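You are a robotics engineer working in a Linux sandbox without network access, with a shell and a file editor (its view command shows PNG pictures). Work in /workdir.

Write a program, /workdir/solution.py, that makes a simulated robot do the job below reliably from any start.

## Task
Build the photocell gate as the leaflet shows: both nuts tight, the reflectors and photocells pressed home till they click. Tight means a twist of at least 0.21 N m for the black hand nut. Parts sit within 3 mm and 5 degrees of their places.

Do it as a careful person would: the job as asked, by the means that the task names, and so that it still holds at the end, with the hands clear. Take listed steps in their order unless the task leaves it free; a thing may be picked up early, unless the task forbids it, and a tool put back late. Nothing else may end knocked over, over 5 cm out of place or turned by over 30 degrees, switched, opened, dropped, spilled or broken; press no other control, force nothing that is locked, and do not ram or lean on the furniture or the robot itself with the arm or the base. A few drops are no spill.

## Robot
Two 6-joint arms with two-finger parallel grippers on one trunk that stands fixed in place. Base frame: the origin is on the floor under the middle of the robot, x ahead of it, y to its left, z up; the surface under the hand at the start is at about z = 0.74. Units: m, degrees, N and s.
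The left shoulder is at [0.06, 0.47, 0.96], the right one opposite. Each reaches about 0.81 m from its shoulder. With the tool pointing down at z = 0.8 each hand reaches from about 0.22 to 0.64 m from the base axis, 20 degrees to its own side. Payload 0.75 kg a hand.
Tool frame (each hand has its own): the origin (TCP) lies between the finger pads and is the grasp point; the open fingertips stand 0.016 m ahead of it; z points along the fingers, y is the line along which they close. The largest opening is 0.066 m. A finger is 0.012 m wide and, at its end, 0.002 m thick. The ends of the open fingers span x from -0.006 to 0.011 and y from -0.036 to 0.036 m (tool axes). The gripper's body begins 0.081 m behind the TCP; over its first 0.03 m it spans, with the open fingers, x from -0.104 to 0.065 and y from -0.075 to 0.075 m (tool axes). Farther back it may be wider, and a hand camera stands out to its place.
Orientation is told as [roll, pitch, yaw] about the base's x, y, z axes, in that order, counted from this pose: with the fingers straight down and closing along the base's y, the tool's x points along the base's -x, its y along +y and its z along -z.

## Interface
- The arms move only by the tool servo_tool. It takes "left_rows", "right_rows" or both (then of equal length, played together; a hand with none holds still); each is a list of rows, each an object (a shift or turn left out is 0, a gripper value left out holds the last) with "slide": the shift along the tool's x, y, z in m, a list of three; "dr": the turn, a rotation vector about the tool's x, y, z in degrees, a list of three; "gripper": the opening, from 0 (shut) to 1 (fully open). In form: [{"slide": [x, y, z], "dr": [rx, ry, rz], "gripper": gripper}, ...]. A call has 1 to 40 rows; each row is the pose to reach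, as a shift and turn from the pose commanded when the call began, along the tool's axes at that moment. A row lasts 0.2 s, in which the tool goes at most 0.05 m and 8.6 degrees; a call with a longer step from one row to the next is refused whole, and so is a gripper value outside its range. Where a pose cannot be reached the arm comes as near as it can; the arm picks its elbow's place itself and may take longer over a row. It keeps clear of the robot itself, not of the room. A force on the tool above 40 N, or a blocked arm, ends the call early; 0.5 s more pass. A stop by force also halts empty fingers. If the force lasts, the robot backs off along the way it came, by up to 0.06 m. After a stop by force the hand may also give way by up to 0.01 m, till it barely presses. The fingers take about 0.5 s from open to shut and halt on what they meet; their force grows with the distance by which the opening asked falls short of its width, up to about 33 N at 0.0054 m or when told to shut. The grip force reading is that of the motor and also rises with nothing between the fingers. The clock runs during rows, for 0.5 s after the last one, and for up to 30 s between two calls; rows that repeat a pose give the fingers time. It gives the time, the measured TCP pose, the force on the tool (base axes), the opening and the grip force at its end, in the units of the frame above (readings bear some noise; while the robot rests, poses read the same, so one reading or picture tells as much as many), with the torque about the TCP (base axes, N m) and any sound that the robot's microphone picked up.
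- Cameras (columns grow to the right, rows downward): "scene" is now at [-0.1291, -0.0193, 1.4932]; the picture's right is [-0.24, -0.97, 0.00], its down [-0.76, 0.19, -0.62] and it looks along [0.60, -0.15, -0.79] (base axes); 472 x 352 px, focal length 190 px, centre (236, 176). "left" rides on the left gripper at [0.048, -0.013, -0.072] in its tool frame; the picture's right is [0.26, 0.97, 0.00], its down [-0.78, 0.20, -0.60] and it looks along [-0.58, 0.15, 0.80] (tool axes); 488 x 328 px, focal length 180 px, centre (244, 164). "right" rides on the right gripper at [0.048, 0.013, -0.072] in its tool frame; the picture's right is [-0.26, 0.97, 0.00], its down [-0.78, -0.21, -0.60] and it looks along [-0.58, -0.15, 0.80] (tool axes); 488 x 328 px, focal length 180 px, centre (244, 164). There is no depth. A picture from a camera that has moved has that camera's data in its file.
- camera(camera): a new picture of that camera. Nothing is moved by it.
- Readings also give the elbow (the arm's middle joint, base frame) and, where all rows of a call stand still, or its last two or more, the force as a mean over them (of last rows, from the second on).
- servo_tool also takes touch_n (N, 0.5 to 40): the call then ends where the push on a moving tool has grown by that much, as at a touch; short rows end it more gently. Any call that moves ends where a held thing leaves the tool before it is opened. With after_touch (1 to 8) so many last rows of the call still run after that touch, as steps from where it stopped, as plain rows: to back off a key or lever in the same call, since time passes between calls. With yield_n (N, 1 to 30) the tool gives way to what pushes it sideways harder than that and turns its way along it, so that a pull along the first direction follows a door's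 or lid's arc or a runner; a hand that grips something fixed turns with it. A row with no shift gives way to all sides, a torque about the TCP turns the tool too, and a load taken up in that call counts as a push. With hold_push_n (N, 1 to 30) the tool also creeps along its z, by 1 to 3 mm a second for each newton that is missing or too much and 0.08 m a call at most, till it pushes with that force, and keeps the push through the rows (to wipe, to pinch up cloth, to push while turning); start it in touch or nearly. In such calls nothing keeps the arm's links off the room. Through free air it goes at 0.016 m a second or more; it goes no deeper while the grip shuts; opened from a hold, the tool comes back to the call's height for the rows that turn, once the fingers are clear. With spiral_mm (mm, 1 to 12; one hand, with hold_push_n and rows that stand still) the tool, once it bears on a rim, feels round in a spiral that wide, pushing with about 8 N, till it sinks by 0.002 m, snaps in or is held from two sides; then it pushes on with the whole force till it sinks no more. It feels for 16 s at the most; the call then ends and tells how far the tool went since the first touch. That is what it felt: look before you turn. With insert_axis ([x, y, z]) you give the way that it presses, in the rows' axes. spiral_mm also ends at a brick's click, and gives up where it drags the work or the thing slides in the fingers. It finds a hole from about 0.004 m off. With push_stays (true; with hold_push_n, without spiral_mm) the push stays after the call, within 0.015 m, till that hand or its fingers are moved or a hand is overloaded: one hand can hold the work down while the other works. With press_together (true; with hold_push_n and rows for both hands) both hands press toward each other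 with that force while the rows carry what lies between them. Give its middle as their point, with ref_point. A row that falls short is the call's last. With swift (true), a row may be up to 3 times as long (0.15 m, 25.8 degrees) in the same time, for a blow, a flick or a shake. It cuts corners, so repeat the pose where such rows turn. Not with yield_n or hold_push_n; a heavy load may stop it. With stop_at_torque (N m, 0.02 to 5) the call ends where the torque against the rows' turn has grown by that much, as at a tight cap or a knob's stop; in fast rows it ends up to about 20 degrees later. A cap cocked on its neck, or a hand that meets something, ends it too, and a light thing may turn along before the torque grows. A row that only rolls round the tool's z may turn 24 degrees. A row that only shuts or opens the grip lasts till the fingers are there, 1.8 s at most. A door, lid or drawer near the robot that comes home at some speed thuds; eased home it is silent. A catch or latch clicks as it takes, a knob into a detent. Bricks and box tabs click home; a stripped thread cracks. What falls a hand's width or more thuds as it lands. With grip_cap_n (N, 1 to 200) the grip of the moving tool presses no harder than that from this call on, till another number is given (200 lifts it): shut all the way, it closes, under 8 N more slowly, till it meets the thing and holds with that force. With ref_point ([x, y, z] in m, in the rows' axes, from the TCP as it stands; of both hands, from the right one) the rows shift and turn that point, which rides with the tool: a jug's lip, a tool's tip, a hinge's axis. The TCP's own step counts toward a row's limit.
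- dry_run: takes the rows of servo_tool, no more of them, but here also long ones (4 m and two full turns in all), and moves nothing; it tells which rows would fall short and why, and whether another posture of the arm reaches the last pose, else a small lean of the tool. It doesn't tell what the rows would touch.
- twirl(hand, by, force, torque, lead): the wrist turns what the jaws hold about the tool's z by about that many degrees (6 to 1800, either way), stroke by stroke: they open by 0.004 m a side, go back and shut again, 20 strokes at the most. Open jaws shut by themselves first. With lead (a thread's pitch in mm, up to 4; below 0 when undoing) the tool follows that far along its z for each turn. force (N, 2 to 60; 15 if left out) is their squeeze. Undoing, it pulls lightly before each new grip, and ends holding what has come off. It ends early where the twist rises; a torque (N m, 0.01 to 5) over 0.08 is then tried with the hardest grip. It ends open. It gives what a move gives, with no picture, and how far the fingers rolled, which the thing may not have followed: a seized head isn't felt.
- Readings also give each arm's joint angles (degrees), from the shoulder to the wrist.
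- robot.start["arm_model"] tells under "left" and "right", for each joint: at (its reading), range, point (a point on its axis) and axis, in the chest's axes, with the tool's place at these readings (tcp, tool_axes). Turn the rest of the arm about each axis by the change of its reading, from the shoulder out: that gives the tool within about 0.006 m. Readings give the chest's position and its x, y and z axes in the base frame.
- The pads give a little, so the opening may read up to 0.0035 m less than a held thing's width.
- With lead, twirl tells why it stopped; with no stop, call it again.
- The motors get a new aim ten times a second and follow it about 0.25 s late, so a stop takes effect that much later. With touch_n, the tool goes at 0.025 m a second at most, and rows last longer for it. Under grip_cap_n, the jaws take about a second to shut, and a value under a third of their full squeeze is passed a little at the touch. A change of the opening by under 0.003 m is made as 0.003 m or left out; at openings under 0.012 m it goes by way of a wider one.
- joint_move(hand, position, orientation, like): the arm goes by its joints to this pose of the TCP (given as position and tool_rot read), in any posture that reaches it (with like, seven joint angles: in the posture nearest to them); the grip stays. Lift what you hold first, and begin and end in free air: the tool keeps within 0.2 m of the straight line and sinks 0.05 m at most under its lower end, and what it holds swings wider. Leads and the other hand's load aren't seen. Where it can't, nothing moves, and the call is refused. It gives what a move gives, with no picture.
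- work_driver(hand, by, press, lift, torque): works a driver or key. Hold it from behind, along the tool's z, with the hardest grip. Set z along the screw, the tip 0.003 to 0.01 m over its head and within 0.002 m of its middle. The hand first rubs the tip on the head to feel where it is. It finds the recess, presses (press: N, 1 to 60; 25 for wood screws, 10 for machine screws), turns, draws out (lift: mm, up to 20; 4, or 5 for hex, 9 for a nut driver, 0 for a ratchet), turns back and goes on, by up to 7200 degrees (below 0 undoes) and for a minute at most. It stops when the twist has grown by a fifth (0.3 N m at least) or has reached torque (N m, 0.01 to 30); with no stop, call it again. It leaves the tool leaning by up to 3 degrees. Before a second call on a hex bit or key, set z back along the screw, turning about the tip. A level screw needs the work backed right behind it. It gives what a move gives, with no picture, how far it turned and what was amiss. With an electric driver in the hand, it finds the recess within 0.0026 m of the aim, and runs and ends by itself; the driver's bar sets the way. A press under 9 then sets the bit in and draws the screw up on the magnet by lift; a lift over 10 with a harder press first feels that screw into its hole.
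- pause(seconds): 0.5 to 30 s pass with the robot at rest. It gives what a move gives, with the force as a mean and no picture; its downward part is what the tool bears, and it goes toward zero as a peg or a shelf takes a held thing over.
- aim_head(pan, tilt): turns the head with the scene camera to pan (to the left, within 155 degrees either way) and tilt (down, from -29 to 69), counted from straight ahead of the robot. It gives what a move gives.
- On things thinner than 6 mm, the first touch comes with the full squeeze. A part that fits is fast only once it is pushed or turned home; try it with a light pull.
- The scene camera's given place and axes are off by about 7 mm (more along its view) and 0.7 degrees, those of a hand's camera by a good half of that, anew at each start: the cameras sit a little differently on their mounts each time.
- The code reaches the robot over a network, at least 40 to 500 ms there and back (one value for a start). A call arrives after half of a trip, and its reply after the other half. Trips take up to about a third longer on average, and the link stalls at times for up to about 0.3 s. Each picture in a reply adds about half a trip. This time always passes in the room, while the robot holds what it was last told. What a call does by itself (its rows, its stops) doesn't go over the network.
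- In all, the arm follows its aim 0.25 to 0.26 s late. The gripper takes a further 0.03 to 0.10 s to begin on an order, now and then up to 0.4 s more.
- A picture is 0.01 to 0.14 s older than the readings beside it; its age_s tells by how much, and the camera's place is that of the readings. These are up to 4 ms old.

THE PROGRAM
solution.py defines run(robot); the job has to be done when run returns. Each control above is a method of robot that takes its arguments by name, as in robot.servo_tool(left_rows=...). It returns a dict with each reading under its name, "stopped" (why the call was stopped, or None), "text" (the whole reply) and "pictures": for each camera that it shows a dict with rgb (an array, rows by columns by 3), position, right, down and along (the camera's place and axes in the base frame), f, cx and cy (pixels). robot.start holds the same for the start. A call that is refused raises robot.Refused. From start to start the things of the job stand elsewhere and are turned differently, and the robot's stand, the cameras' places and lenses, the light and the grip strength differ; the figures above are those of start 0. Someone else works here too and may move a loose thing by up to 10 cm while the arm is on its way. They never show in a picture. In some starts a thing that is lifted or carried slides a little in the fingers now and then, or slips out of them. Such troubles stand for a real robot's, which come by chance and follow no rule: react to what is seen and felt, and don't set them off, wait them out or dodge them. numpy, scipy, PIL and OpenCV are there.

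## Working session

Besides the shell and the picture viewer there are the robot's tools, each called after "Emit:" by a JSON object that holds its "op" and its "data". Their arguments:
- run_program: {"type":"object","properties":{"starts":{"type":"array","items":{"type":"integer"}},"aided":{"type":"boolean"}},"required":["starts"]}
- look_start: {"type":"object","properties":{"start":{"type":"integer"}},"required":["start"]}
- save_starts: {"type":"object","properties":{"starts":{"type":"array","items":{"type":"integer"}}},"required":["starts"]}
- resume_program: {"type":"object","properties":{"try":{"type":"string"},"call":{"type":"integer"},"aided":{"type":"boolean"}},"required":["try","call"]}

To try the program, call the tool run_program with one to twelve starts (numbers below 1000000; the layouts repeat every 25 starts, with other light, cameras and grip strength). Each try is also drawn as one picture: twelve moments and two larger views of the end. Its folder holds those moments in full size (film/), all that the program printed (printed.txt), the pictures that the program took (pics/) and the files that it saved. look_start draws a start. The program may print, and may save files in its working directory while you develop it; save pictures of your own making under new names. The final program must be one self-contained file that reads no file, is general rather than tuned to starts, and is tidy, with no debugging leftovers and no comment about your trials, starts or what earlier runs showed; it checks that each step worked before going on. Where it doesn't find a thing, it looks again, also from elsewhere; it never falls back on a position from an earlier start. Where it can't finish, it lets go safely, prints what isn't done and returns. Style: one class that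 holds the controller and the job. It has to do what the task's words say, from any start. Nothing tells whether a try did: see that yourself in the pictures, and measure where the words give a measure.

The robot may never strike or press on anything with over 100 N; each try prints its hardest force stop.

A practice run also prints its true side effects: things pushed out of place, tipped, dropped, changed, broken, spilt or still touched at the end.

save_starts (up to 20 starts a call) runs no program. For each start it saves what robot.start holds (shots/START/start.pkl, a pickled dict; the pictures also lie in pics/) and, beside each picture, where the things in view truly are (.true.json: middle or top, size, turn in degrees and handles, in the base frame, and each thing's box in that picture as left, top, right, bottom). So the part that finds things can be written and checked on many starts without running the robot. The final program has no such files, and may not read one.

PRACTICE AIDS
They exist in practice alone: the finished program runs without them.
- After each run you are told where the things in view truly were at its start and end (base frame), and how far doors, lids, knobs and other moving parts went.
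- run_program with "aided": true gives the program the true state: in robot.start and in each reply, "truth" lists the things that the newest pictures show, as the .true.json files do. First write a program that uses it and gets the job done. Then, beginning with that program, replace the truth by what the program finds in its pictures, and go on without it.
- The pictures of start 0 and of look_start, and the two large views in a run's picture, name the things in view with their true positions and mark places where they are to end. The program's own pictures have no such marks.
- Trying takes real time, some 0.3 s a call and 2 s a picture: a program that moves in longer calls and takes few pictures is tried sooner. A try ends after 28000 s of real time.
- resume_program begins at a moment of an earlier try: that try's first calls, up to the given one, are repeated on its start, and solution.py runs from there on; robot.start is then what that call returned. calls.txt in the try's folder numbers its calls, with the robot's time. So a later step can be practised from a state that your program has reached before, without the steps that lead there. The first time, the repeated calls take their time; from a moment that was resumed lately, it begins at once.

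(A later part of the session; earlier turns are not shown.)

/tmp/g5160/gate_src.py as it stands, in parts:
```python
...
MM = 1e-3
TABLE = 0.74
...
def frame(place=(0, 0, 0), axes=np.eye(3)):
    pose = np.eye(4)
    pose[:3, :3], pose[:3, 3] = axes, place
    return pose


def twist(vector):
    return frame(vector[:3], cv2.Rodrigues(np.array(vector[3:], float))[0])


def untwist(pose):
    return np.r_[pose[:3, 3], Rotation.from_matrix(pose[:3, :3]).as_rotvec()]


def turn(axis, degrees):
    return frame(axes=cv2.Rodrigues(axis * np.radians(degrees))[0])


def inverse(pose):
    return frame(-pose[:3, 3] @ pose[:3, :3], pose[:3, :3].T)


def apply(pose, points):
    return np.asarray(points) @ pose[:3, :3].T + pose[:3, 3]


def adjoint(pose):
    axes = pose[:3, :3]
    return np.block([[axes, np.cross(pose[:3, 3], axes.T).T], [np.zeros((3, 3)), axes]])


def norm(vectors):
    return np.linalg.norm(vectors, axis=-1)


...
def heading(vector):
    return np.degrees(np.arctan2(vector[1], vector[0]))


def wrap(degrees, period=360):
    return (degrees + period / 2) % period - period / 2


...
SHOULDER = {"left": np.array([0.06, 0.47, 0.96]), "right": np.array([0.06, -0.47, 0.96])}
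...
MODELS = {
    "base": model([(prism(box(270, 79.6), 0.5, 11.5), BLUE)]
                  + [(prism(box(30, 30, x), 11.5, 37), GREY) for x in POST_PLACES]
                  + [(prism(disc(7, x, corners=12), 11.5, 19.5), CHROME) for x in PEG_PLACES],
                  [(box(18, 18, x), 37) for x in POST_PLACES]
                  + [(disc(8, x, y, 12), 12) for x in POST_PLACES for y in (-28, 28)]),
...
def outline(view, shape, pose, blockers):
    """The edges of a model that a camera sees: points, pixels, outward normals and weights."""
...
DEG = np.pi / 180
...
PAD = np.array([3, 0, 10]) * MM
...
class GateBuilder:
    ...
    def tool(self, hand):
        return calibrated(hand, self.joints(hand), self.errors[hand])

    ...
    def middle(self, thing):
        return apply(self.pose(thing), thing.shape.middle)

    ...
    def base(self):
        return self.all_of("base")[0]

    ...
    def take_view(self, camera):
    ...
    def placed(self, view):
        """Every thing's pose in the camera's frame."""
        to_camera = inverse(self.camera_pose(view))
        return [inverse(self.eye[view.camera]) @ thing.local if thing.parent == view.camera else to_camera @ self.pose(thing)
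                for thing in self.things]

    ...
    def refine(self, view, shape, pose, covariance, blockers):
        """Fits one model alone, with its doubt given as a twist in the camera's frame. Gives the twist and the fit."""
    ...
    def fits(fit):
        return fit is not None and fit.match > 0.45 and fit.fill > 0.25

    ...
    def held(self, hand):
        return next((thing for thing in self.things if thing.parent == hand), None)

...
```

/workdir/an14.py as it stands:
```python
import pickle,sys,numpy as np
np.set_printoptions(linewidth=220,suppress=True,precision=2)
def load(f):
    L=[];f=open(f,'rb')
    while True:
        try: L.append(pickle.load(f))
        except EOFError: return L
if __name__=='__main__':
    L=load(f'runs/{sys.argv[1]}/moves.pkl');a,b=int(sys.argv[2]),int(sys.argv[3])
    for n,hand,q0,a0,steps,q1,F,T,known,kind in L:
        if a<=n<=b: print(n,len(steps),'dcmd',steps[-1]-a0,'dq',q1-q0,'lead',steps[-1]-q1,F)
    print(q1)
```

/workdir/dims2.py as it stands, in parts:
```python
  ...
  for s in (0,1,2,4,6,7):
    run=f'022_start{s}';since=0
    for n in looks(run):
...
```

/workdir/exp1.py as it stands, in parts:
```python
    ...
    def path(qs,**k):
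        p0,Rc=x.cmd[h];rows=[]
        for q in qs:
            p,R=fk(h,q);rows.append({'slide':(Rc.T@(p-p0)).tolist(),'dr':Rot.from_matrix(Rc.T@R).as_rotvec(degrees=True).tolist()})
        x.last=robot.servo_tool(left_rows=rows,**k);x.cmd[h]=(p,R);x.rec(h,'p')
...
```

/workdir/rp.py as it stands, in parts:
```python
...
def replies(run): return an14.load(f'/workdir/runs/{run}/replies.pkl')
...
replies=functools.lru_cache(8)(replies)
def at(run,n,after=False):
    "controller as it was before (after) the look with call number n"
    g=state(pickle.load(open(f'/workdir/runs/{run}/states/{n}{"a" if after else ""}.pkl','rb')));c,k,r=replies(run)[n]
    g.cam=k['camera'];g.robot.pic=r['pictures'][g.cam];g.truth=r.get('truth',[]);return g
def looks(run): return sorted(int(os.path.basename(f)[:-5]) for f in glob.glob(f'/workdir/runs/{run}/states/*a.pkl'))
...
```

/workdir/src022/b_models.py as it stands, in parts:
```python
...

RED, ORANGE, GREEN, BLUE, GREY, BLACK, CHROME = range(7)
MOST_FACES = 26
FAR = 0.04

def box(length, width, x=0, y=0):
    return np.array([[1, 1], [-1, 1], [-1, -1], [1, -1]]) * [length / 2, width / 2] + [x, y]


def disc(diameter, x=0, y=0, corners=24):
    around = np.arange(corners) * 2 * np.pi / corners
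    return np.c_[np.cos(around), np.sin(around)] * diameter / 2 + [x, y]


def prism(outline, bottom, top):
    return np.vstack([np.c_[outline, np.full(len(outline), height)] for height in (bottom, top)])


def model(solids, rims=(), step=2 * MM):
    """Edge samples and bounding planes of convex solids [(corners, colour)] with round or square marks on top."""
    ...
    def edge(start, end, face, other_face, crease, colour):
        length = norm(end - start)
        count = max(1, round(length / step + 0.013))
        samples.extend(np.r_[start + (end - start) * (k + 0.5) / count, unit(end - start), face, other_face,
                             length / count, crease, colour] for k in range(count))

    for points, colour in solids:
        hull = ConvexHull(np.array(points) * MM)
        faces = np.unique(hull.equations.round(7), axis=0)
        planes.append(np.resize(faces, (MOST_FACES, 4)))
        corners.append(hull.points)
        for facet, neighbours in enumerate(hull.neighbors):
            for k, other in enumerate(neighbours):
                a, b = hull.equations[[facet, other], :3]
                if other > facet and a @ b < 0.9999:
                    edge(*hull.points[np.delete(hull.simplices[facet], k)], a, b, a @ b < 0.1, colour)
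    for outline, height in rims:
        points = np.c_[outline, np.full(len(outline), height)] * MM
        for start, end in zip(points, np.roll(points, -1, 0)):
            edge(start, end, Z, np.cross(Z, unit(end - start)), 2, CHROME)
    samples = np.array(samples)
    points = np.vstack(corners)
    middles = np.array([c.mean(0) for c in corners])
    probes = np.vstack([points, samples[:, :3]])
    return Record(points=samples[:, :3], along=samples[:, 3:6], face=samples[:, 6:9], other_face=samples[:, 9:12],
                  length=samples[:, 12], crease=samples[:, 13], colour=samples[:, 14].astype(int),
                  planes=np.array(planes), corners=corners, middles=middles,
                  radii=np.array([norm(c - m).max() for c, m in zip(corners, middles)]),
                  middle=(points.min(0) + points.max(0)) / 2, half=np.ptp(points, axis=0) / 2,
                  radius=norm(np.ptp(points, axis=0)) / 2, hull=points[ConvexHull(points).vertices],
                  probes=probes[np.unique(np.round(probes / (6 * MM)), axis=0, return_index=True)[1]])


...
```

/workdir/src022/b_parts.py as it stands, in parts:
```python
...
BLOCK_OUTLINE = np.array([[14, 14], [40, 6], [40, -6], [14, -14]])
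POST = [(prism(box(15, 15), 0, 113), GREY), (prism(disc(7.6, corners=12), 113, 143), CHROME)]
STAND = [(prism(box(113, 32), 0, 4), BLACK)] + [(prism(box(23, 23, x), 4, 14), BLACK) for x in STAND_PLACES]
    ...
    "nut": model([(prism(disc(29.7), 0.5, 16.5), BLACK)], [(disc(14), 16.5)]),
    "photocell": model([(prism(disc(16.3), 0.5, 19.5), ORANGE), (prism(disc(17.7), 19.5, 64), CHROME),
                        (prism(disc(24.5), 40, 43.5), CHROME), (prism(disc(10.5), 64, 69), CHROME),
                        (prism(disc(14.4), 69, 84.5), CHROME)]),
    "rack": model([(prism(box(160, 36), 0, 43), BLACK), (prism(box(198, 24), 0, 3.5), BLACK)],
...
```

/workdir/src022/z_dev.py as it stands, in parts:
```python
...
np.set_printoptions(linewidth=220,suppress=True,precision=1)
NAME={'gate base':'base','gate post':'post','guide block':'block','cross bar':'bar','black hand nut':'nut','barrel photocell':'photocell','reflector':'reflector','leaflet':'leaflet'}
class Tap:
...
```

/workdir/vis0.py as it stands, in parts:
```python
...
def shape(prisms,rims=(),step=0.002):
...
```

View /tmp/m.png

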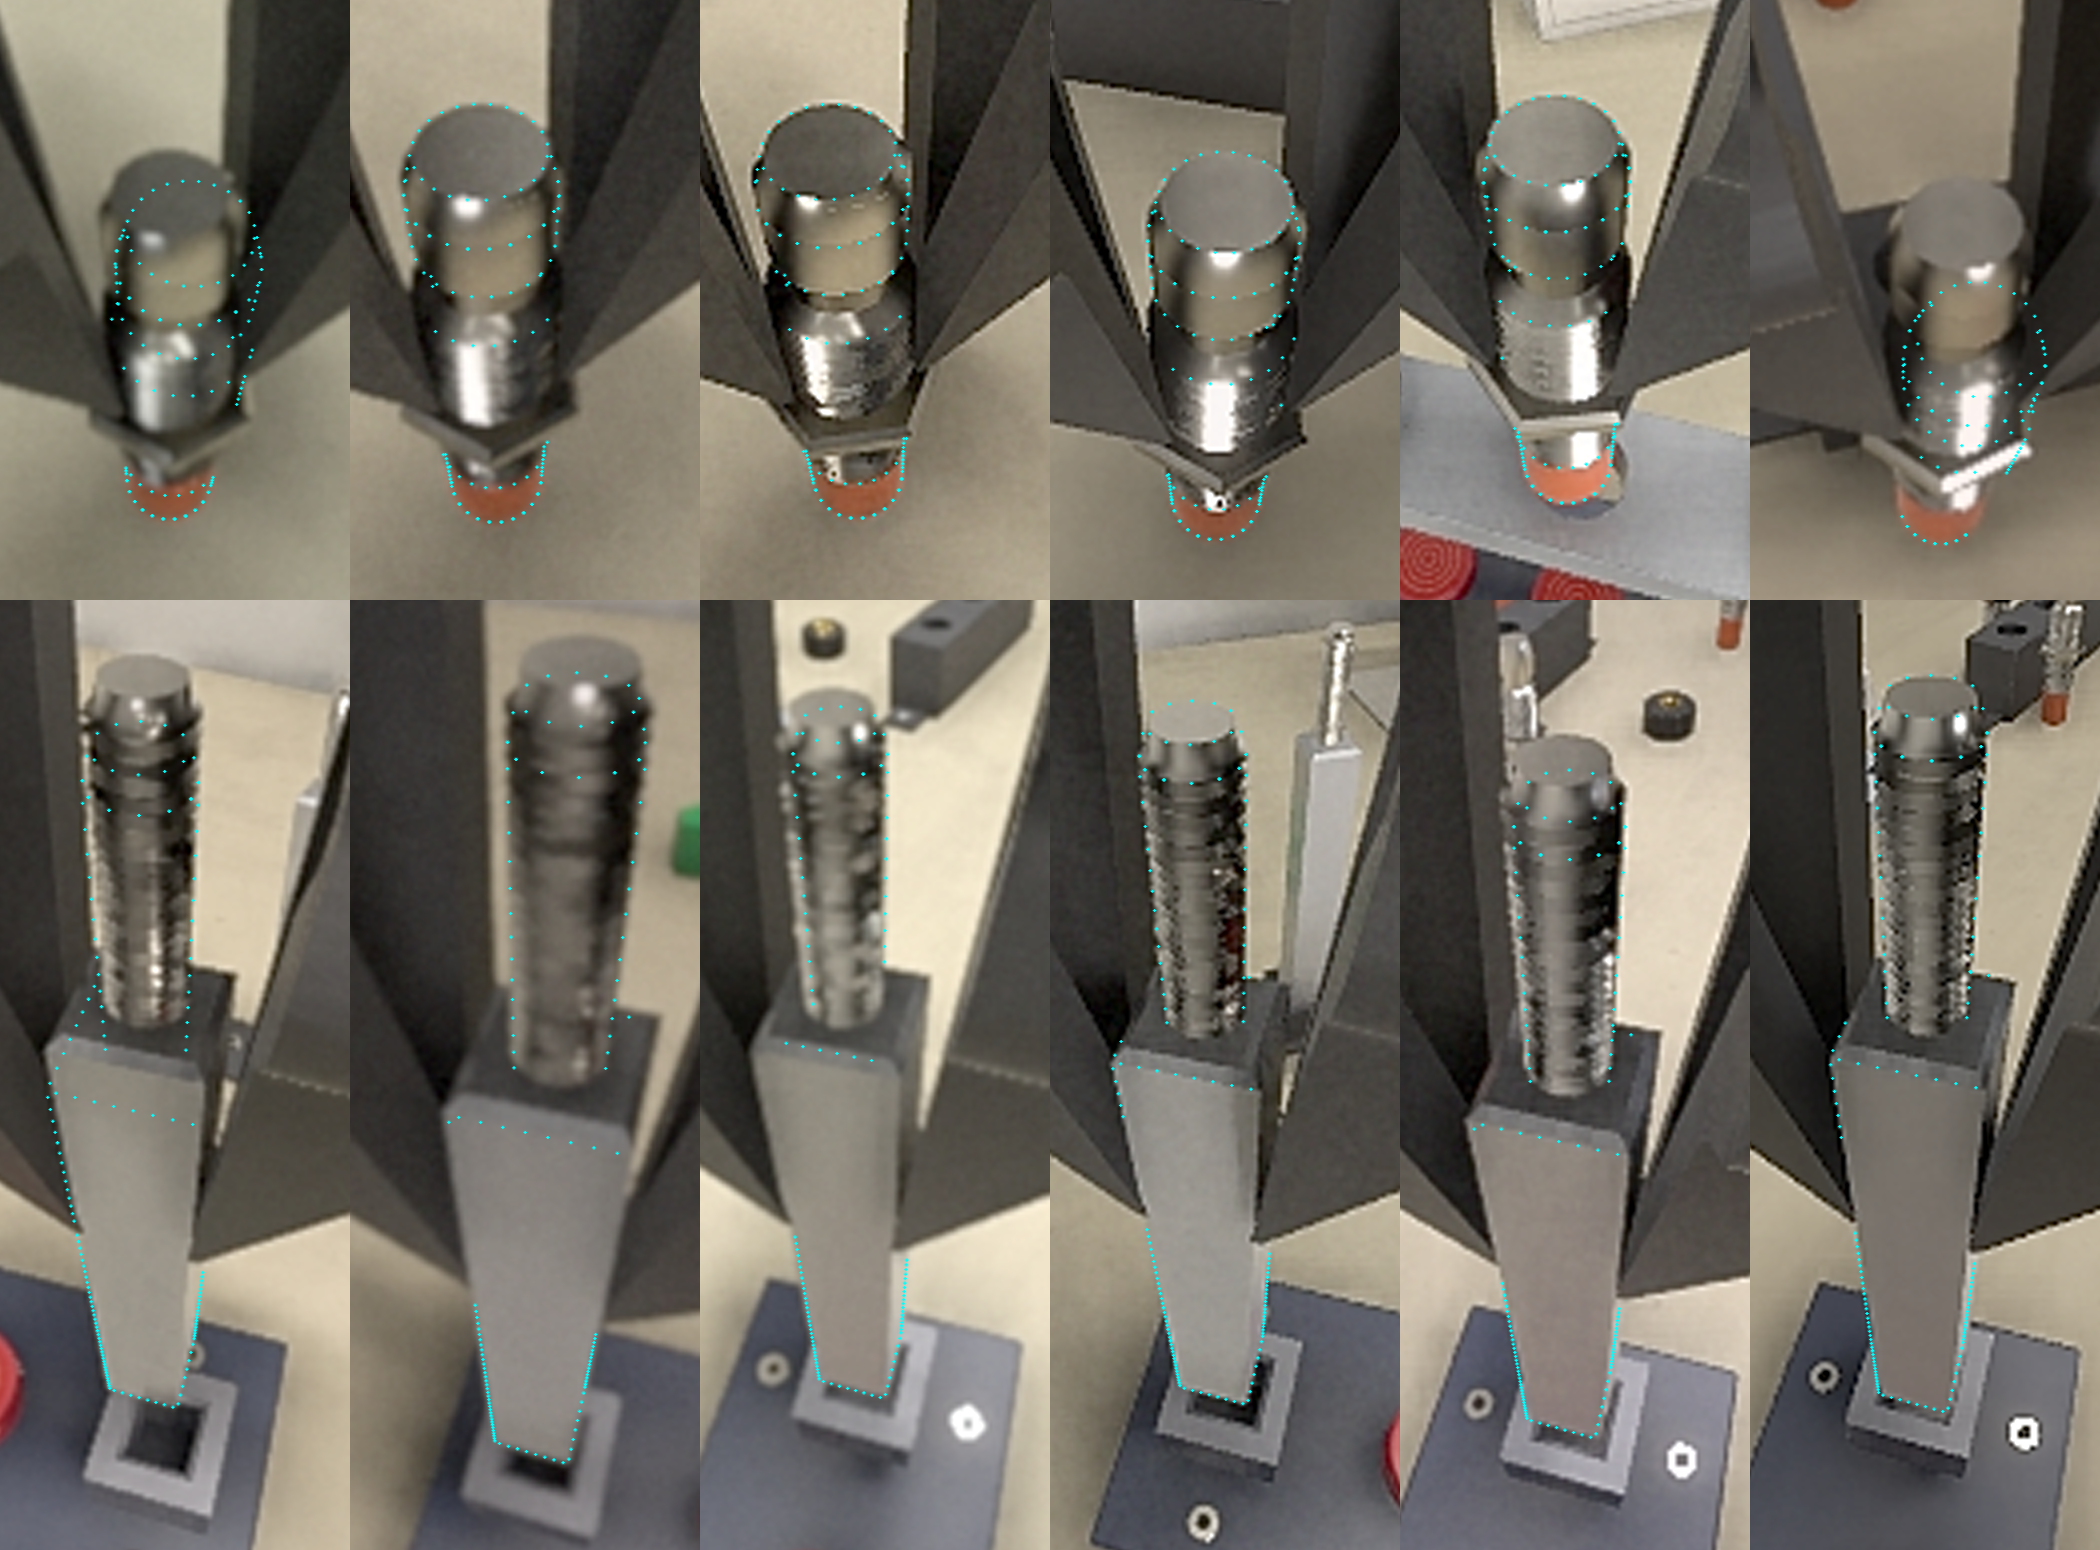

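```bash
cd /workdir; python3 - <<'E'
p='src/b_models.py';s=open(p).read()
s=s.replace('MOST_FACES = 26\n','')
s=s.replace('RED, ORANGE, GREEN, BLUE, GREY, BLACK, CHROME = range(7)','# Colours that a solid may have; one that is VAGUE only hides and blocks, as its edges are not known well.\nRED, ORANGE, GREEN, BLUE, GREY, BLACK, CHROME, VAGUE = range(8)')
s=s.replace('''def prism(outline, bottom, top):
    return np.vstack([np.c_[outline, np.full(len(outline), height)] for height in (bottom, top)])
''','''def stack(outline, *levels):
    """Corners of a solid from an outline and pairs of height and scale."""
    return np.vstack([np.c_[outline * scale, np.full(len(outline), height)] for height, scale in levels])


def prism(outline, bottom, top):
    return stack(outline, (bottom, 1), (top, 1))
''')
s=s.replace('''        faces = np.unique(hull.equations.round(7), axis=0)
        planes.append(np.resize(faces, (MOST_FACES, 4)))
''','''        planes.append(np.unique(hull.equations.round(7), axis=0))
''')
s=s.replace("if other > facet and a @ b < 0.9999:","if other > facet and a @ b < 0.9999 and colour != VAGUE:").replace("a, b, a @ b < 0.1, colour)","a, b, a @ b < 0.75, colour)")
s=s.replace("planes=np.array(planes), corners=corners, middles=middles,","planes=np.array([np.resize(faces, (max(map(len, planes)), 4)) for faces in planes]),\n                  corners=corners, middles=middles,")
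open(p,'w').write(s)
p='src/b_parts.py';s=open(p).read()
s=s.replace('POST = [(prism(box(15, 15), 0, 113), GREY), (prism(disc(7.6, corners=12), 113, 143), CHROME)]','''POST = [(stack(box(1, 1), (0, 12), (4.5, 15), (113, 15), (114, 13)), GREY),
        (stack(disc(1, corners=12), (114, 8), (141, 8), (143.5, 6.3)), CHROME)]''')
s=s.replace('''model([(prism(disc(16.3), 0.5, 19.5), ORANGE), (prism(disc(17.7), 19.5, 64), CHROME),
                        (prism(disc(24.5), 40, 43.5), CHROME), (prism(disc(10.5), 64, 69), CHROME),
                        (prism(disc(14.4), 69, 84.5), CHROME)]),''','''model([(prism(disc(16.7), 0.5, 19.5), ORANGE), (prism(disc(17.8), 19.5, 64), CHROME),
                        (prism(disc(25), 40, 44), VAGUE), (prism(disc(12.5), 64, 72), CHROME),
                        (stack(disc(1), (72, 15.5), (79.7, 15.5), (85, 12.8)), CHROME)]),''')
open(p,'w').write(s)
E
cat > bench.py <<'E'
# in-hand looks of logged runs, each with the pose that the part had by plan right after the grip
from rp import *
def cases(kinds,runs=[f'022_start{s}' for s in (0,1,2,4,6,7)],most=3):
    for run in runs:
        since=0
        for n in looks(run):
            g=at(run,n)
            if g.cam=='scene': continue
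            h=g.held(g.cam);since=since+1 if h else 0
            if since==1: first=h.local.copy()
            if not h or h.kind not in kinds or since>most: continue
            a=at(run,n,True);t=a.held(a.cam)
            if not t: continue
            T=min([x for x in a.truth if NAME[x['name']]==t.kind],key=lambda x:norm(a.middle(t)-x['centre']));t.local=first
            b=[x for x in a.truth if x['name']=='gate base'];true=None
            if b and a.fits(a.base.fit) and since>1 and a.cam=='left':
                yaw=b[0]['yaw']+180*(abs(wrap(b[0]['yaw']-heading(a.base.local[:3,0])))>90)
                true=apply(inverse(a.tool(a.cam))@a.base.local@inverse(frame([*b[0]['centre'][:2],TABLE])@turn(Z,yaw)),T['centre'])
            yield Record(run=run,n=n,g=a,t=t,true=true,tilt=T['tilt'],since=since)
def overlay(c,v,pose,bl,text):
    im=cv2.resize((255*(c.g.robot.pic['rgb'][...,::-1]/255.)**.7).astype(np.uint8),None,fx=2.5,fy=2.5,interpolation=cv2.INTER_CUBIC)
    for u in outline(v,c.t.shape,pose,bl).pixels: cv2.circle(im,tuple(int(round(((a+.5)*2.5-.5)*16)) for a in u),12,(255,255,0),-1,cv2.LINE_AA,4)
    im=im[::-1,::-1];im=(im[80:690,520:700] if c.t.kind=='post' else im[290:640,520:700]).copy();cv2.putText(im,text,(2,12),0,.4,(0,255,255),1);return im
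def sheet(ims,cols=11):
    ims=ims+[0*ims[0]]*(-len(ims)%cols);cv2.imwrite('/tmp/m.png',np.vstack([np.hstack(ims[i:i+cols]) for i in range(0,len(ims),cols)]))
E
cat > b1.py <<'E'
from bench import *
kind=sys.argv[1];ims=[];out=[];t0=time.time()
for c in cases([kind]):
    g,t=c.g,c.t;v=g.take_view(g.cam);poses=g.placed(v);pose=inverse(g.eye[g.cam])@t.local
    bl=v.fingers+[(o.shape,p,.5*MM) for o,p in zip(g.things,poses) if o is not t]
    lv=adjoint(inverse(g.eye[g.cam])@frame(PAD));C=lv*np.r_[1.5*MM,.4*MM,2*MM,1.5*DEG,2*DEG,.7*DEG]**2@lv.T
    R=[];clear=v.clear
    for mode in (0,1):
      v.clear=clear|bool(mode)
      for k in range(12):
        ch,fit=g.refine(v,t.shape,pose,C,bl)
        if fit: R.append(Record(mode=mode,ch=ch,match=fit.match,fill=fit.fill,size=fit.size,d2=ch@np.linalg.solve(C,ch),local=g.eye[g.cam]@twist(ch)@pose))
    b=max(R,key=lambda r:r.size*(r.match+.3*r.fill-.5)-.2*r.d2)
    for r in R: r.hit=norm(apply(r.local,t.shape.hull)-apply(b.local,t.shape.hull)).max()<1.2*MM
    off=untwist(frame(-PAD)@b.local@inverse(t.local)@frame(PAD))/np.repeat([MM,DEG],3)
    err=None if c.true is None else (apply(b.local,t.shape.middle)-c.true)*1e3
    out.append(Record(run=c.run,n=c.n,R=R,off=off,err=err,match=b.match,since=c.since))
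    ims.append(overlay(c,v,twist(b.ch)@pose,bl,f'{c.run[-1]}:{c.n} {b.match:.2f} {sum(r.hit for r in R if r.mode==0)} {sum(r.hit for r in R if r.mode==1)}'))
print(kind,len(out),'%.0fs'%(time.time()-t0),'hit rates',[np.mean([r.hit for o in out for r in o.R if r.mode==m]) for m in(0,1)],'match',np.percentile([o.match for o in out],[5,25,50]))
O=np.array([o.off for o in out if o.since==1]);print('off mean',np.median(O,0),'sd',O.std(0))
E_=np.array([o.err for o in out if o.err is not None]);print('err median',np.median(E_,0),'sd',E_.std(0),len(E_))
pickle.dump(out,open(f'/tmp/b1_{kind}.pkl','wb'))
if kind in('post','photocell'): sheet(ims[:22] if kind=='post' else ims[1::2][:44]);os.rename('/tmp/m.png',f'/tmp/m_{kind}.png')
E
export OMP_NUM_THREADS=1 OPENBLAS_NUM_THREADS=1; python3 b1.py post & python3 b1.py photocell; wait
```

```text
post 36 16s hit rates [np.float64(0.5416666666666666), np.float64(0.7060185185185185)] match [0.8  0.87 0.9 ]
off mean [-0.39  0.07 -0.2   0.29  0.65 -0.11] sd [0.87 0.12 0.63 0.64 0.19 0.21]
err median [-0.55 -1.19  1.59] sd [1.25 1.13 0.47] 24
photocell 98 33s hit rates [np.float64(0.8605442176870748), np.float64(0.9158163265306123)] match [0.68 0.8  0.83]
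off mean [-0.29  0.01 -0.06 -0.04 -0.06  0.01] sd [1.08 0.15 1.22 0.78 0.96 0.11]
err median [-1.5  -0.85  1.38] sd [1.   1.03 2.32] 30
```

View /tmp/m_post.png

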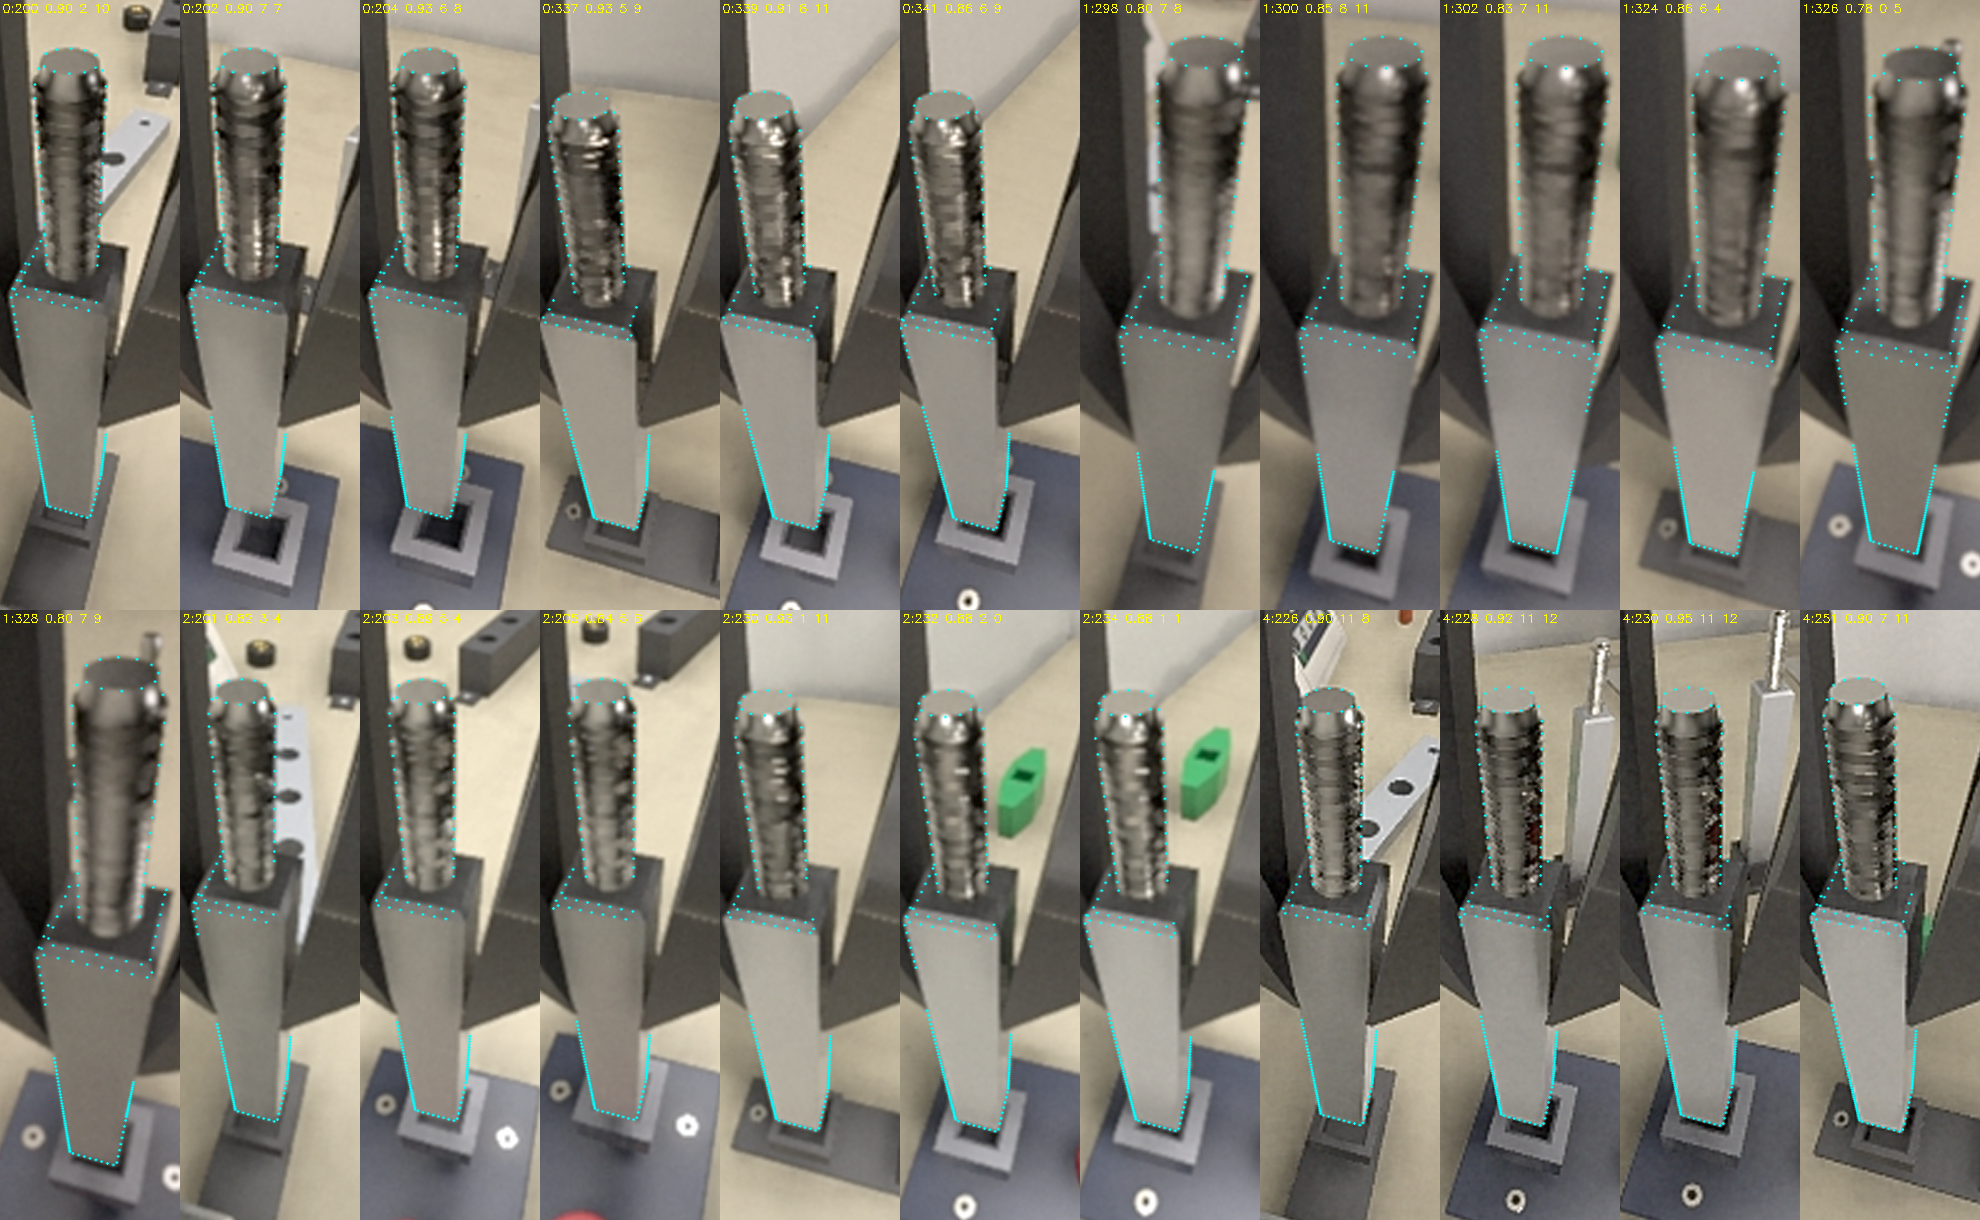

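```bash
cd /workdir; cat > an22.py <<'E'
import sys,pickle,glob,os,numpy as np,cv2
cv2.setNumThreads(1);np.set_printoptions(linewidth=220,suppress=True,precision=1)
exec(''.join(open(f'/workdir/src022/{f}.py').read() for f in('a_geometry','b_models','b_parts','b_vision','c_filter','d_motion','e_plan','f_job')))
import an14
class Done(Exception): pass
class R:
    class Refused(Exception): pass
    def __getattr__(s,name):
        def f(**k):
            s.n+=1
            if s.n>=len(L) or L[s.n][0]!=name: raise Done(s.n)
            return L[s.n][2]
        return f
class G(GateBuilder):
    on=False
    def feel_in(s,thing,touch):
        s.on=(thing,touch);s.txt=[];s.note('');r=super().feel_in(thing,touch);s.on=False;print(run[-1],s.robot.n,thing.kind[:4],'OK ' if r else 'no ',*s.txt[:5]);raise Done
    def note(s,tag):
        thing,touch=s.on;t=s.tool('left');d=apply(t-touch,thing.local[:3,3])*1e3;a=turn(Z,heading(t[:3,3]-SHOULDER['left']))[:3,:3];s.txt.append(tag+str(d@a))
    def glide(s,*a,**k):
        r=super().glide(*a,**k)
        if s.on: s.note('')
        return r
    def bear(s,*a,**k):
        r=super().bear(*a,**k)
        if s.on: s.note('B')
        return r
for run in sys.argv[1:]:
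  L=an14.load(f'/workdir/runs/{run}/replies.pkl')
  for f in sorted(glob.glob(f'/workdir/runs/{run}/ck_*.pkl'),key=lambda f:int(f[:-4].split('_')[-1])):
    name=os.path.basename(f)[3:].split('_')[0];kind=name.rstrip('-0123456789')
    n,d=pickle.load(open(f,'rb'));g=G.__new__(G);g.__dict__=d;g.robot=R();g.robot.n=n
    for t in g.things: t.shape=MODELS['empty stand' if t.kind=='stand' else t.kind]
    try: g.fit(kind,int(name[len(kind):]))
    except (Setback,Done) as e: pass
E
export OMP_NUM_THREADS=1 OPENBLAS_NUM_THREADS=1; python3 an22.py 022_start0 022_start2 022_start6 > /tmp/a1.txt & python3 an22.py 022_start1 022_start4 022_start7 > /tmp/a2.txt; wait; cat /tmp/a1.txt /tmp/a2.txt | sort -s -k3,3 | sed 's/  */ /g; s/\[ /[/g; s/ \]/]/g'
```

```text
0 459 bar no [-0.51 0.13 4.63] [-0.65 0.34 -0.16] [0.47 0.1 -0.24] B[0.21 -0.34 -0.44] [0.3 -0.32 -0.34]
2 344 bar OK [0.23 -0.36 3.28] [-0.78 -0.39 -1.31] [-0.08 -0.52 -4.6] [-0.36 -0.21 -8.99] [0.12 0.15 -12.87]
6 365 bar OK [-0.16 -0.64 5.29] [-2.24 -0.41 -3.36] [0.11 -0.5 -5.89] [-1.64 -0.02 -10.03] [-2.41 -0.4 -14.98]
1 443 bar OK [0.03 -0.03 2.93] [0.53 0.31 -0.57] [0.31 0.29 -2.57] [-0.16 0.1 -5.27] [1.08 0.27 -8.17]
4 376 bar no [0.32 -0.3 2.77] [0.55 0.49 0.] [1.23 0.31 -0.08] B[0.06 0.14 -0.2] [1.31 0.23 0.03]
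7 344 bar OK [-0.05 -0.28 3.4] [-0.65 -0.4 -2.62] [-0.67 0.13 -7.04] [-1.1 0.77 -11.48] [-0.49 0.28 -17.21]
0 376 bloc OK [0. -0.46 4.68] [-0.06 -0. -1.93] [-0.2 0.04 -4.63] [0.11 0.1 -7.42] [-0.87 0.08 -10.72]
0 402 bloc OK [0.41 -0. 6.09] [-0.61 0.09 -0.11] [0.09 0.19 -2.81] [0.36 0.15 -4.89] [-0.03 0.28 -6.79]
2 266 bloc OK [-0.24 0.24 4.61] [-0.34 0.19 -1.97] [-0.26 0.24 -4.96] [-0.3 0.11 -8.96]
2 292 bloc OK [0.25 -0.38 5.83] [0.63 -0.23 -0.55] [0.37 -0.26 -3.33] [1.03 -0.18 -6.23] [0.92 -0.19 -8.72]
6 283 bloc OK [0.93 0.16 4.61] [-0.83 -0.36 -1.24] [-0.44 0.66 -4.22] [-0.72 0.39 -7.61] [-0.16 0.44 -10.3]
6 309 bloc no [0.01 0.16 3.17] [0.3 -0.23 0.07] [0.33 0.25 -1.42] B[-0.51 0.42 -1.52] [0.94 0.76 -1.38]
1 360 bloc OK [0.47 -0.46 3.19] [0.66 -0.06 1.17] [0.62 0.24 -1.01] [0.51 0.28 -2.5] B[-5.74 0.96 -7.04]
1 383 bloc OK [-0.28 0.11 5.25] [-0.52 0.73 -1.57] [-0.62 0.34 -4.86] [-0.47 0.22 -7.56] [-0.31 -0.15 -11.24]
4 288 bloc OK [-0.36 0.04 3.74] [-0.98 -1.18 -1.77] [-0.06 -0.97 -4.58] [0.15 -0.17 -7.26] [-0.2 0.2 -10.26]
4 310 bloc OK [0.01 0.11 5.2] [0.52 -0.6 -3.19] [0.63 -0.49 -6.38] [0.98 -0.53 -10.17]
7 271 bloc OK [0.5 0.35 4.3] [0.33 1. -1.63] [0.39 0.73 -5.62] [-0.52 0.83 -8.43]
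7 296 bloc OK [-0.06 -0.53 5.86] [1.1 -0.51 -0.03] [1. -0.4 -2.44] [1.31 -0.36 -4.04] [1.43 -0.44 -6.35]
0 524 nut OK [-0.3 -0.1 4.5] [-0.8 0.42 -1.39] [-0.13 0.29 -5.17]
0 640 nut OK [-0.35 -0.28 6.02] [0.65 0.52 -0.04] [0.75 0.52 -2.44] [0.56 0.04 -4.42]
2 372 nut OK [-0.02 -0.61 5.55] [0.23 0.01 -1.63] [0.16 -0.88 -5.73]
2 572 nut OK [0.34 0.24 5.1] [0.06 0.44 0.22] [-0.28 0.43 -1.58] [-0.22 0.13 -3.67] [0.31 0.15 -5.07]
6 412 nut OK [-0.21 0.1 3.59] [-0.62 0.24 -1.4] [-0.98 -0.16 -5.57]
6 540 nut OK [0.23 0.11 3.17] [-0.51 0.66 -0.53] [-0.28 0.29 -2.72] [-1.07 -0.06 -5.49]
1 491 nut OK [0.57 -0.01 3.44] [0.71 0.99 -0.37] [-0.08 0.76 -3.05] [0.84 0.64 -4.74]
1 610 nut OK [-0.15 -0.39 5.11] [-0.14 -0.39 -0.08] [-0.6 0.02 -3.38] [-0.62 0.21 -5.56]
4 429 nut OK [0.6 -0.18 3.41] [-0.49 -1.12 -1.3] [-1.04 -0.96 -5.13]
4 552 nut OK [-0.15 0.17 5.27] [-0.22 0.14 -0.7] [-0.32 0.05 -3.91] [-1.23 -0.58 -6.42]
7 385 nut OK [0.18 0.33 3.77] [0.48 0.14 -1.03] [-0.2 0.96 -3.96] [0.34 0.04 -5.93]
7 502 nut OK [-0. -0.09 6.12] [-0.12 -0.32 -0.28] [-0.29 0.4 -1.75] B[-3.23 -0.29 -4.53]
0 761 phot OK [0.38 0.2 5.52] [0.18 -0.49 -1.26] [0.73 0.07 -3.46] [0.73 0.07 -5.96] [1.15 -0.5 -8.65]
0 817 phot OK [0.13 -0.45 5.28] [-0.12 -0.58 -0.72] [0.16 -0.43 -3.61] [0.49 -0.38 -6.4] [0.42 -0.5 -9.1]
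0 877 phot OK [-0.32 0.09 4.51] [-0.9 -0.52 -0.76] [-0.76 -0.84 -3.25] [0.08 -1.07 -5.84] [-0.16 -0.72 -8.83]
2 693 phot OK [0.43 -0.12 4.1] [0.36 -0.19 -0.98] [-0.7 -0.44 -4.85] [-1.01 -0.41 -8.67]
2 885 phot no [-0.39 0.22 3.31] [-1.32 0.13 -1.37] [0.13 0.32 -1.98] B[-0.1 0.2 -2.18] [0.63 0.68 -1.97]
2 954 phot no [-0.3 0.32 3.17] [-1.19 0.42 -1.71] [-0.06 -0.1 -2.82] B[-0.58 -1.1 -3.12] [0.88 -0.05 -3.02]
2 1017 phot no [0.22 0.52 4.65] [-1.68 -0.13 -0.65] [-0.7 0.62 -2.25] [0.79 0.78 -2.35] B[0.16 0.04 -2.45]
6 675 phot OK [-0.56 0.29 4.61] [0.04 -0.85 -2.52] [-0.39 -0.37 -7.11] [0.15 -0.65 -10.66]
6 858 phot OK [-0.65 -0.17 4.64] [-1.04 -0.32 -1.24] [-0.89 0.4 -4.63] [-0.8 -0.13 -8.13]
6 904 phot OK [-0.18 0.07 5.59] [-0.91 0.15 -1.2] [-0.89 0.1 -3.99] [-0.55 0.02 -6.58] [-0.77 -0.12 -9.76]
6 991 phot OK [-0.23 -0.61 5.05] [-0.04 0.7 -0.53] [-0.03 -0.54 -3.78] [-0.25 0.51 -6.77] [0.34 -0.26 -9.75]
1 738 phot OK [-0.12 0.52 3.75] [-0.4 -0.34 -0.73] [0.63 -0.15 -3.02] [-0.22 -0.22 -6.02] [0.49 -0.06 -7.91]
1 810 phot OK [0.29 0.24 5.49] [-1.96 -0.13 -1.52] [-1.07 -0.19 -4.22] [-0.35 -0.01 -6.91] [-0.71 -0.14 -9.91]
4 652 phot no [0.24 -0.12 3.55] [-0.99 -0.14 -1.34] [-0.63 -0.2 -2.52] B[-1.29 -0.79 -3.13] [-0.25 -0.86 -3.01]
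4 826 phot OK [-0.2 0.55 5.28] [-0.29 0.49 -0.91] [-0.23 0.57 -2.8] [0.56 -0.28 -6.5] [0.83 -0.16 -8.9]
4 870 phot OK [-0.42 0.02 4.33] [-1.53 0.65 -1.67] [0.04 0.11 -4.74] [0.08 -0.24 -6.92] [0.43 0.12 -8.82]
4 915 phot OK [0.1 0.14 5.06] [-0.48 0.44 -1.34] [-0.16 0.23 -3.43] [0.12 0.21 -5.82] [0.19 -0.05 -8.99]
7 617 phot no [-0.49 0.07 5.81] [-0.33 -0.24 -2.67] [2.09 -0.26 -3.18] B[2.18 -0.21 -3.28] [2.31 -0.25 -3.28]
7 747 phot no [-0.01 0.47 4.57] [0.27 0.36 -0.91] [-0.54 0.1 -2.81] [0.02 0.07 -2.9] B[-0.84 -0.35 -3.22]
7 1037 phot OK [-0.24 -0.13 5.95] [-0.01 -0.01 -1.03] [0.88 0.69 -3.89] [1.04 0.67 -5.97] [0.98 0.09 -8.12]
0 214 post no [-0.26 0.62 3.92] [-1.13 0.15 -1.19] [-1. 0.02 -4.29] [-0.67 -0.08 -4.38] B[-0.44 -0.01 -4.47]
0 349 post OK [0.07 0.62 4.07] [-0.22 0.3 -0.72] [0.27 0.21 -3.91] [1.36 -0.6 -5.5] [1.18 -0.7 -8.]
2 214 post OK [0.02 0.31 3.93] [0.41 0.15 -1.66] [1.64 -1.21 -3.66] [1.73 -1.69 -7.45] [1.61 -1.24 -10.75]
2 242 post OK [-0.33 0.31 4.94] [0.35 -0.07 -0.64] [0.65 -0.14 -3.13] [1.24 -1.21 -4.54] B[-1.43 -1.86 -8.01]
6 222 post OK [0.06 -0.35 3.6] [-1.39 -0.07 -2.46] [-0.89 -0.88 -6.02] [-0.48 -0.46 -9.82]
6 249 post OK [-0.49 0.1 5.13] [0.13 -0.92 -0.13] [0.08 -0.02 -2.32] [0.02 0.84 -4.52] [-0.3 0.31 -6.68]
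1 308 post OK [-0.47 -0.33 6.35] [0.39 0.4 -0.75] [0.36 -0.51 -3.94] [-0.23 0.11 -6.45] [-0.07 0.31 -9.45]
1 331 post OK [0.6 0.27 5.24] [-1.91 0.9 -2.57] [-1.19 -0.97 -6.76] [-0.83 -0.03 -9.96]
4 233 post OK [0.18 -0.17 5.53] [0.54 -0.54 -1.91] [0.97 -1.45 -5.52] [0.47 -0.88 -9.21]
4 259 post OK [-0.32 -0.52 4.77] [1.17 0.06 0.58] [2.08 0.86 -1.71] [0.62 -0.54 -4.42] [0.84 -0.75 -8.33]
7 213 post OK [-0.69 -0.06 3.92] [0.68 0.19 -1.48] [1.08 -0.02 -3.99] [1.23 -0.01 -6.51] [1.3 -0.08 -10.09]
7 245 post OK [0.35 -0.01 5.39] [0.11 -0.2 -0.62] [0.64 0.21 -3.22] [1.43 0.03 -6.12] [2.03 0.31 -7.91]
0 70 refl OK [0.43 0.38 5.83] [1.21 -1.05 -1.23] [-0.09 -1.03 -4.05]
0 112 refl OK [-0.25 0.21 5.43] [-0.53 -1.04 -0.85] [-0.17 -0.59 -2.06] B[-0.58 -1.46 -4.95]
0 163 refl no [0.12 -0.05 6.25] [2.54 0.4 0.29] [2.67 0.42 0.2] B[2.68 0.37 0.2] [2.79 0.47 0.1]
2 90 refl OK [0.63 0.09 6.28] [1.4 -0.37 -0.21] [1.25 -0.99 -1.6] B[0.61 -1.46 -5.47]
2 136 refl OK [0.18 0.03 6.44] [1.33 -0.37 -0.94] [0.96 -1.01 -1.65] B[0.3 -1.57 -5.03]
2 183 refl OK [0.43 -0.27 6.33] [1.56 -1.04 0.04] [1.19 -0.83 -0.96] B[0.29 -1.82 -3.53]
6 95 refl OK [0.08 -0.09 3.28] [0.23 0.05 -0.65] [-0.48 -0.05 -2.14] B[-1.62 -0.34 -5.89]
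6 139 refl OK [0.02 0.13 6.12] [1. -0.13 -0.49] [0.51 0.01 -1.38] B[-1.52 -0.3 -5.32]
6 195 refl OK [0.38 -0.57 6.13] [1.28 0.15 0.12] [0.62 0.21 -1.33] B[-1.38 0.16 -3.86]
1 185 refl OK [0.31 0.19 4.79] [1.18 0.08 0.29] [0.54 0.13 -1.21] [-1.12 -0.07 -3.61]
1 231 refl OK [-0.64 -0.05 5.99] [0.82 -0.11 -0.41] [0.2 -0.15 -1.31] B[-1.28 -0.66 -4.8]
1 281 refl OK [0.31 -0.14 6.3] [0.53 0.26 -0.3] [-0.11 -0.47 -1.49] B[-1.7 -0.41 -5.59]
4 111 refl no [-1.04 0.07 4.47] [1.85 0.5 -0.3] [2.33 0.66 -0.39] B[2.42 0.7 -0.39] [1.73 0.63 -0.4]
4 163 refl OK [0.43 0.46 5.41] [0.64 0.4 0.03] [0.47 -0.34 -1.38] B[-0.43 -1.46 -4.89]
4 206 refl OK [0.1 -0.16 5.18] [0.96 0.5 -0.53] [0.17 -1. -4.76]
7 87 refl OK [0.29 0.62 5.24] [0.73 0.78 -1.68] [1.26 0.74 -3.78]
7 133 refl OK [0.19 -0.25 3.54] [2.13 0.03 0.63] [1.08 0.46 -0.48] B[0.81 0.13 -3.31] [1.12 0.27 -5.51]
7 180 refl OK [0.19 0.18 2.53] [1.39 -0.03 -0.26] [1.58 0.02 -2.05] [1.45 0.1 -4.46]
```

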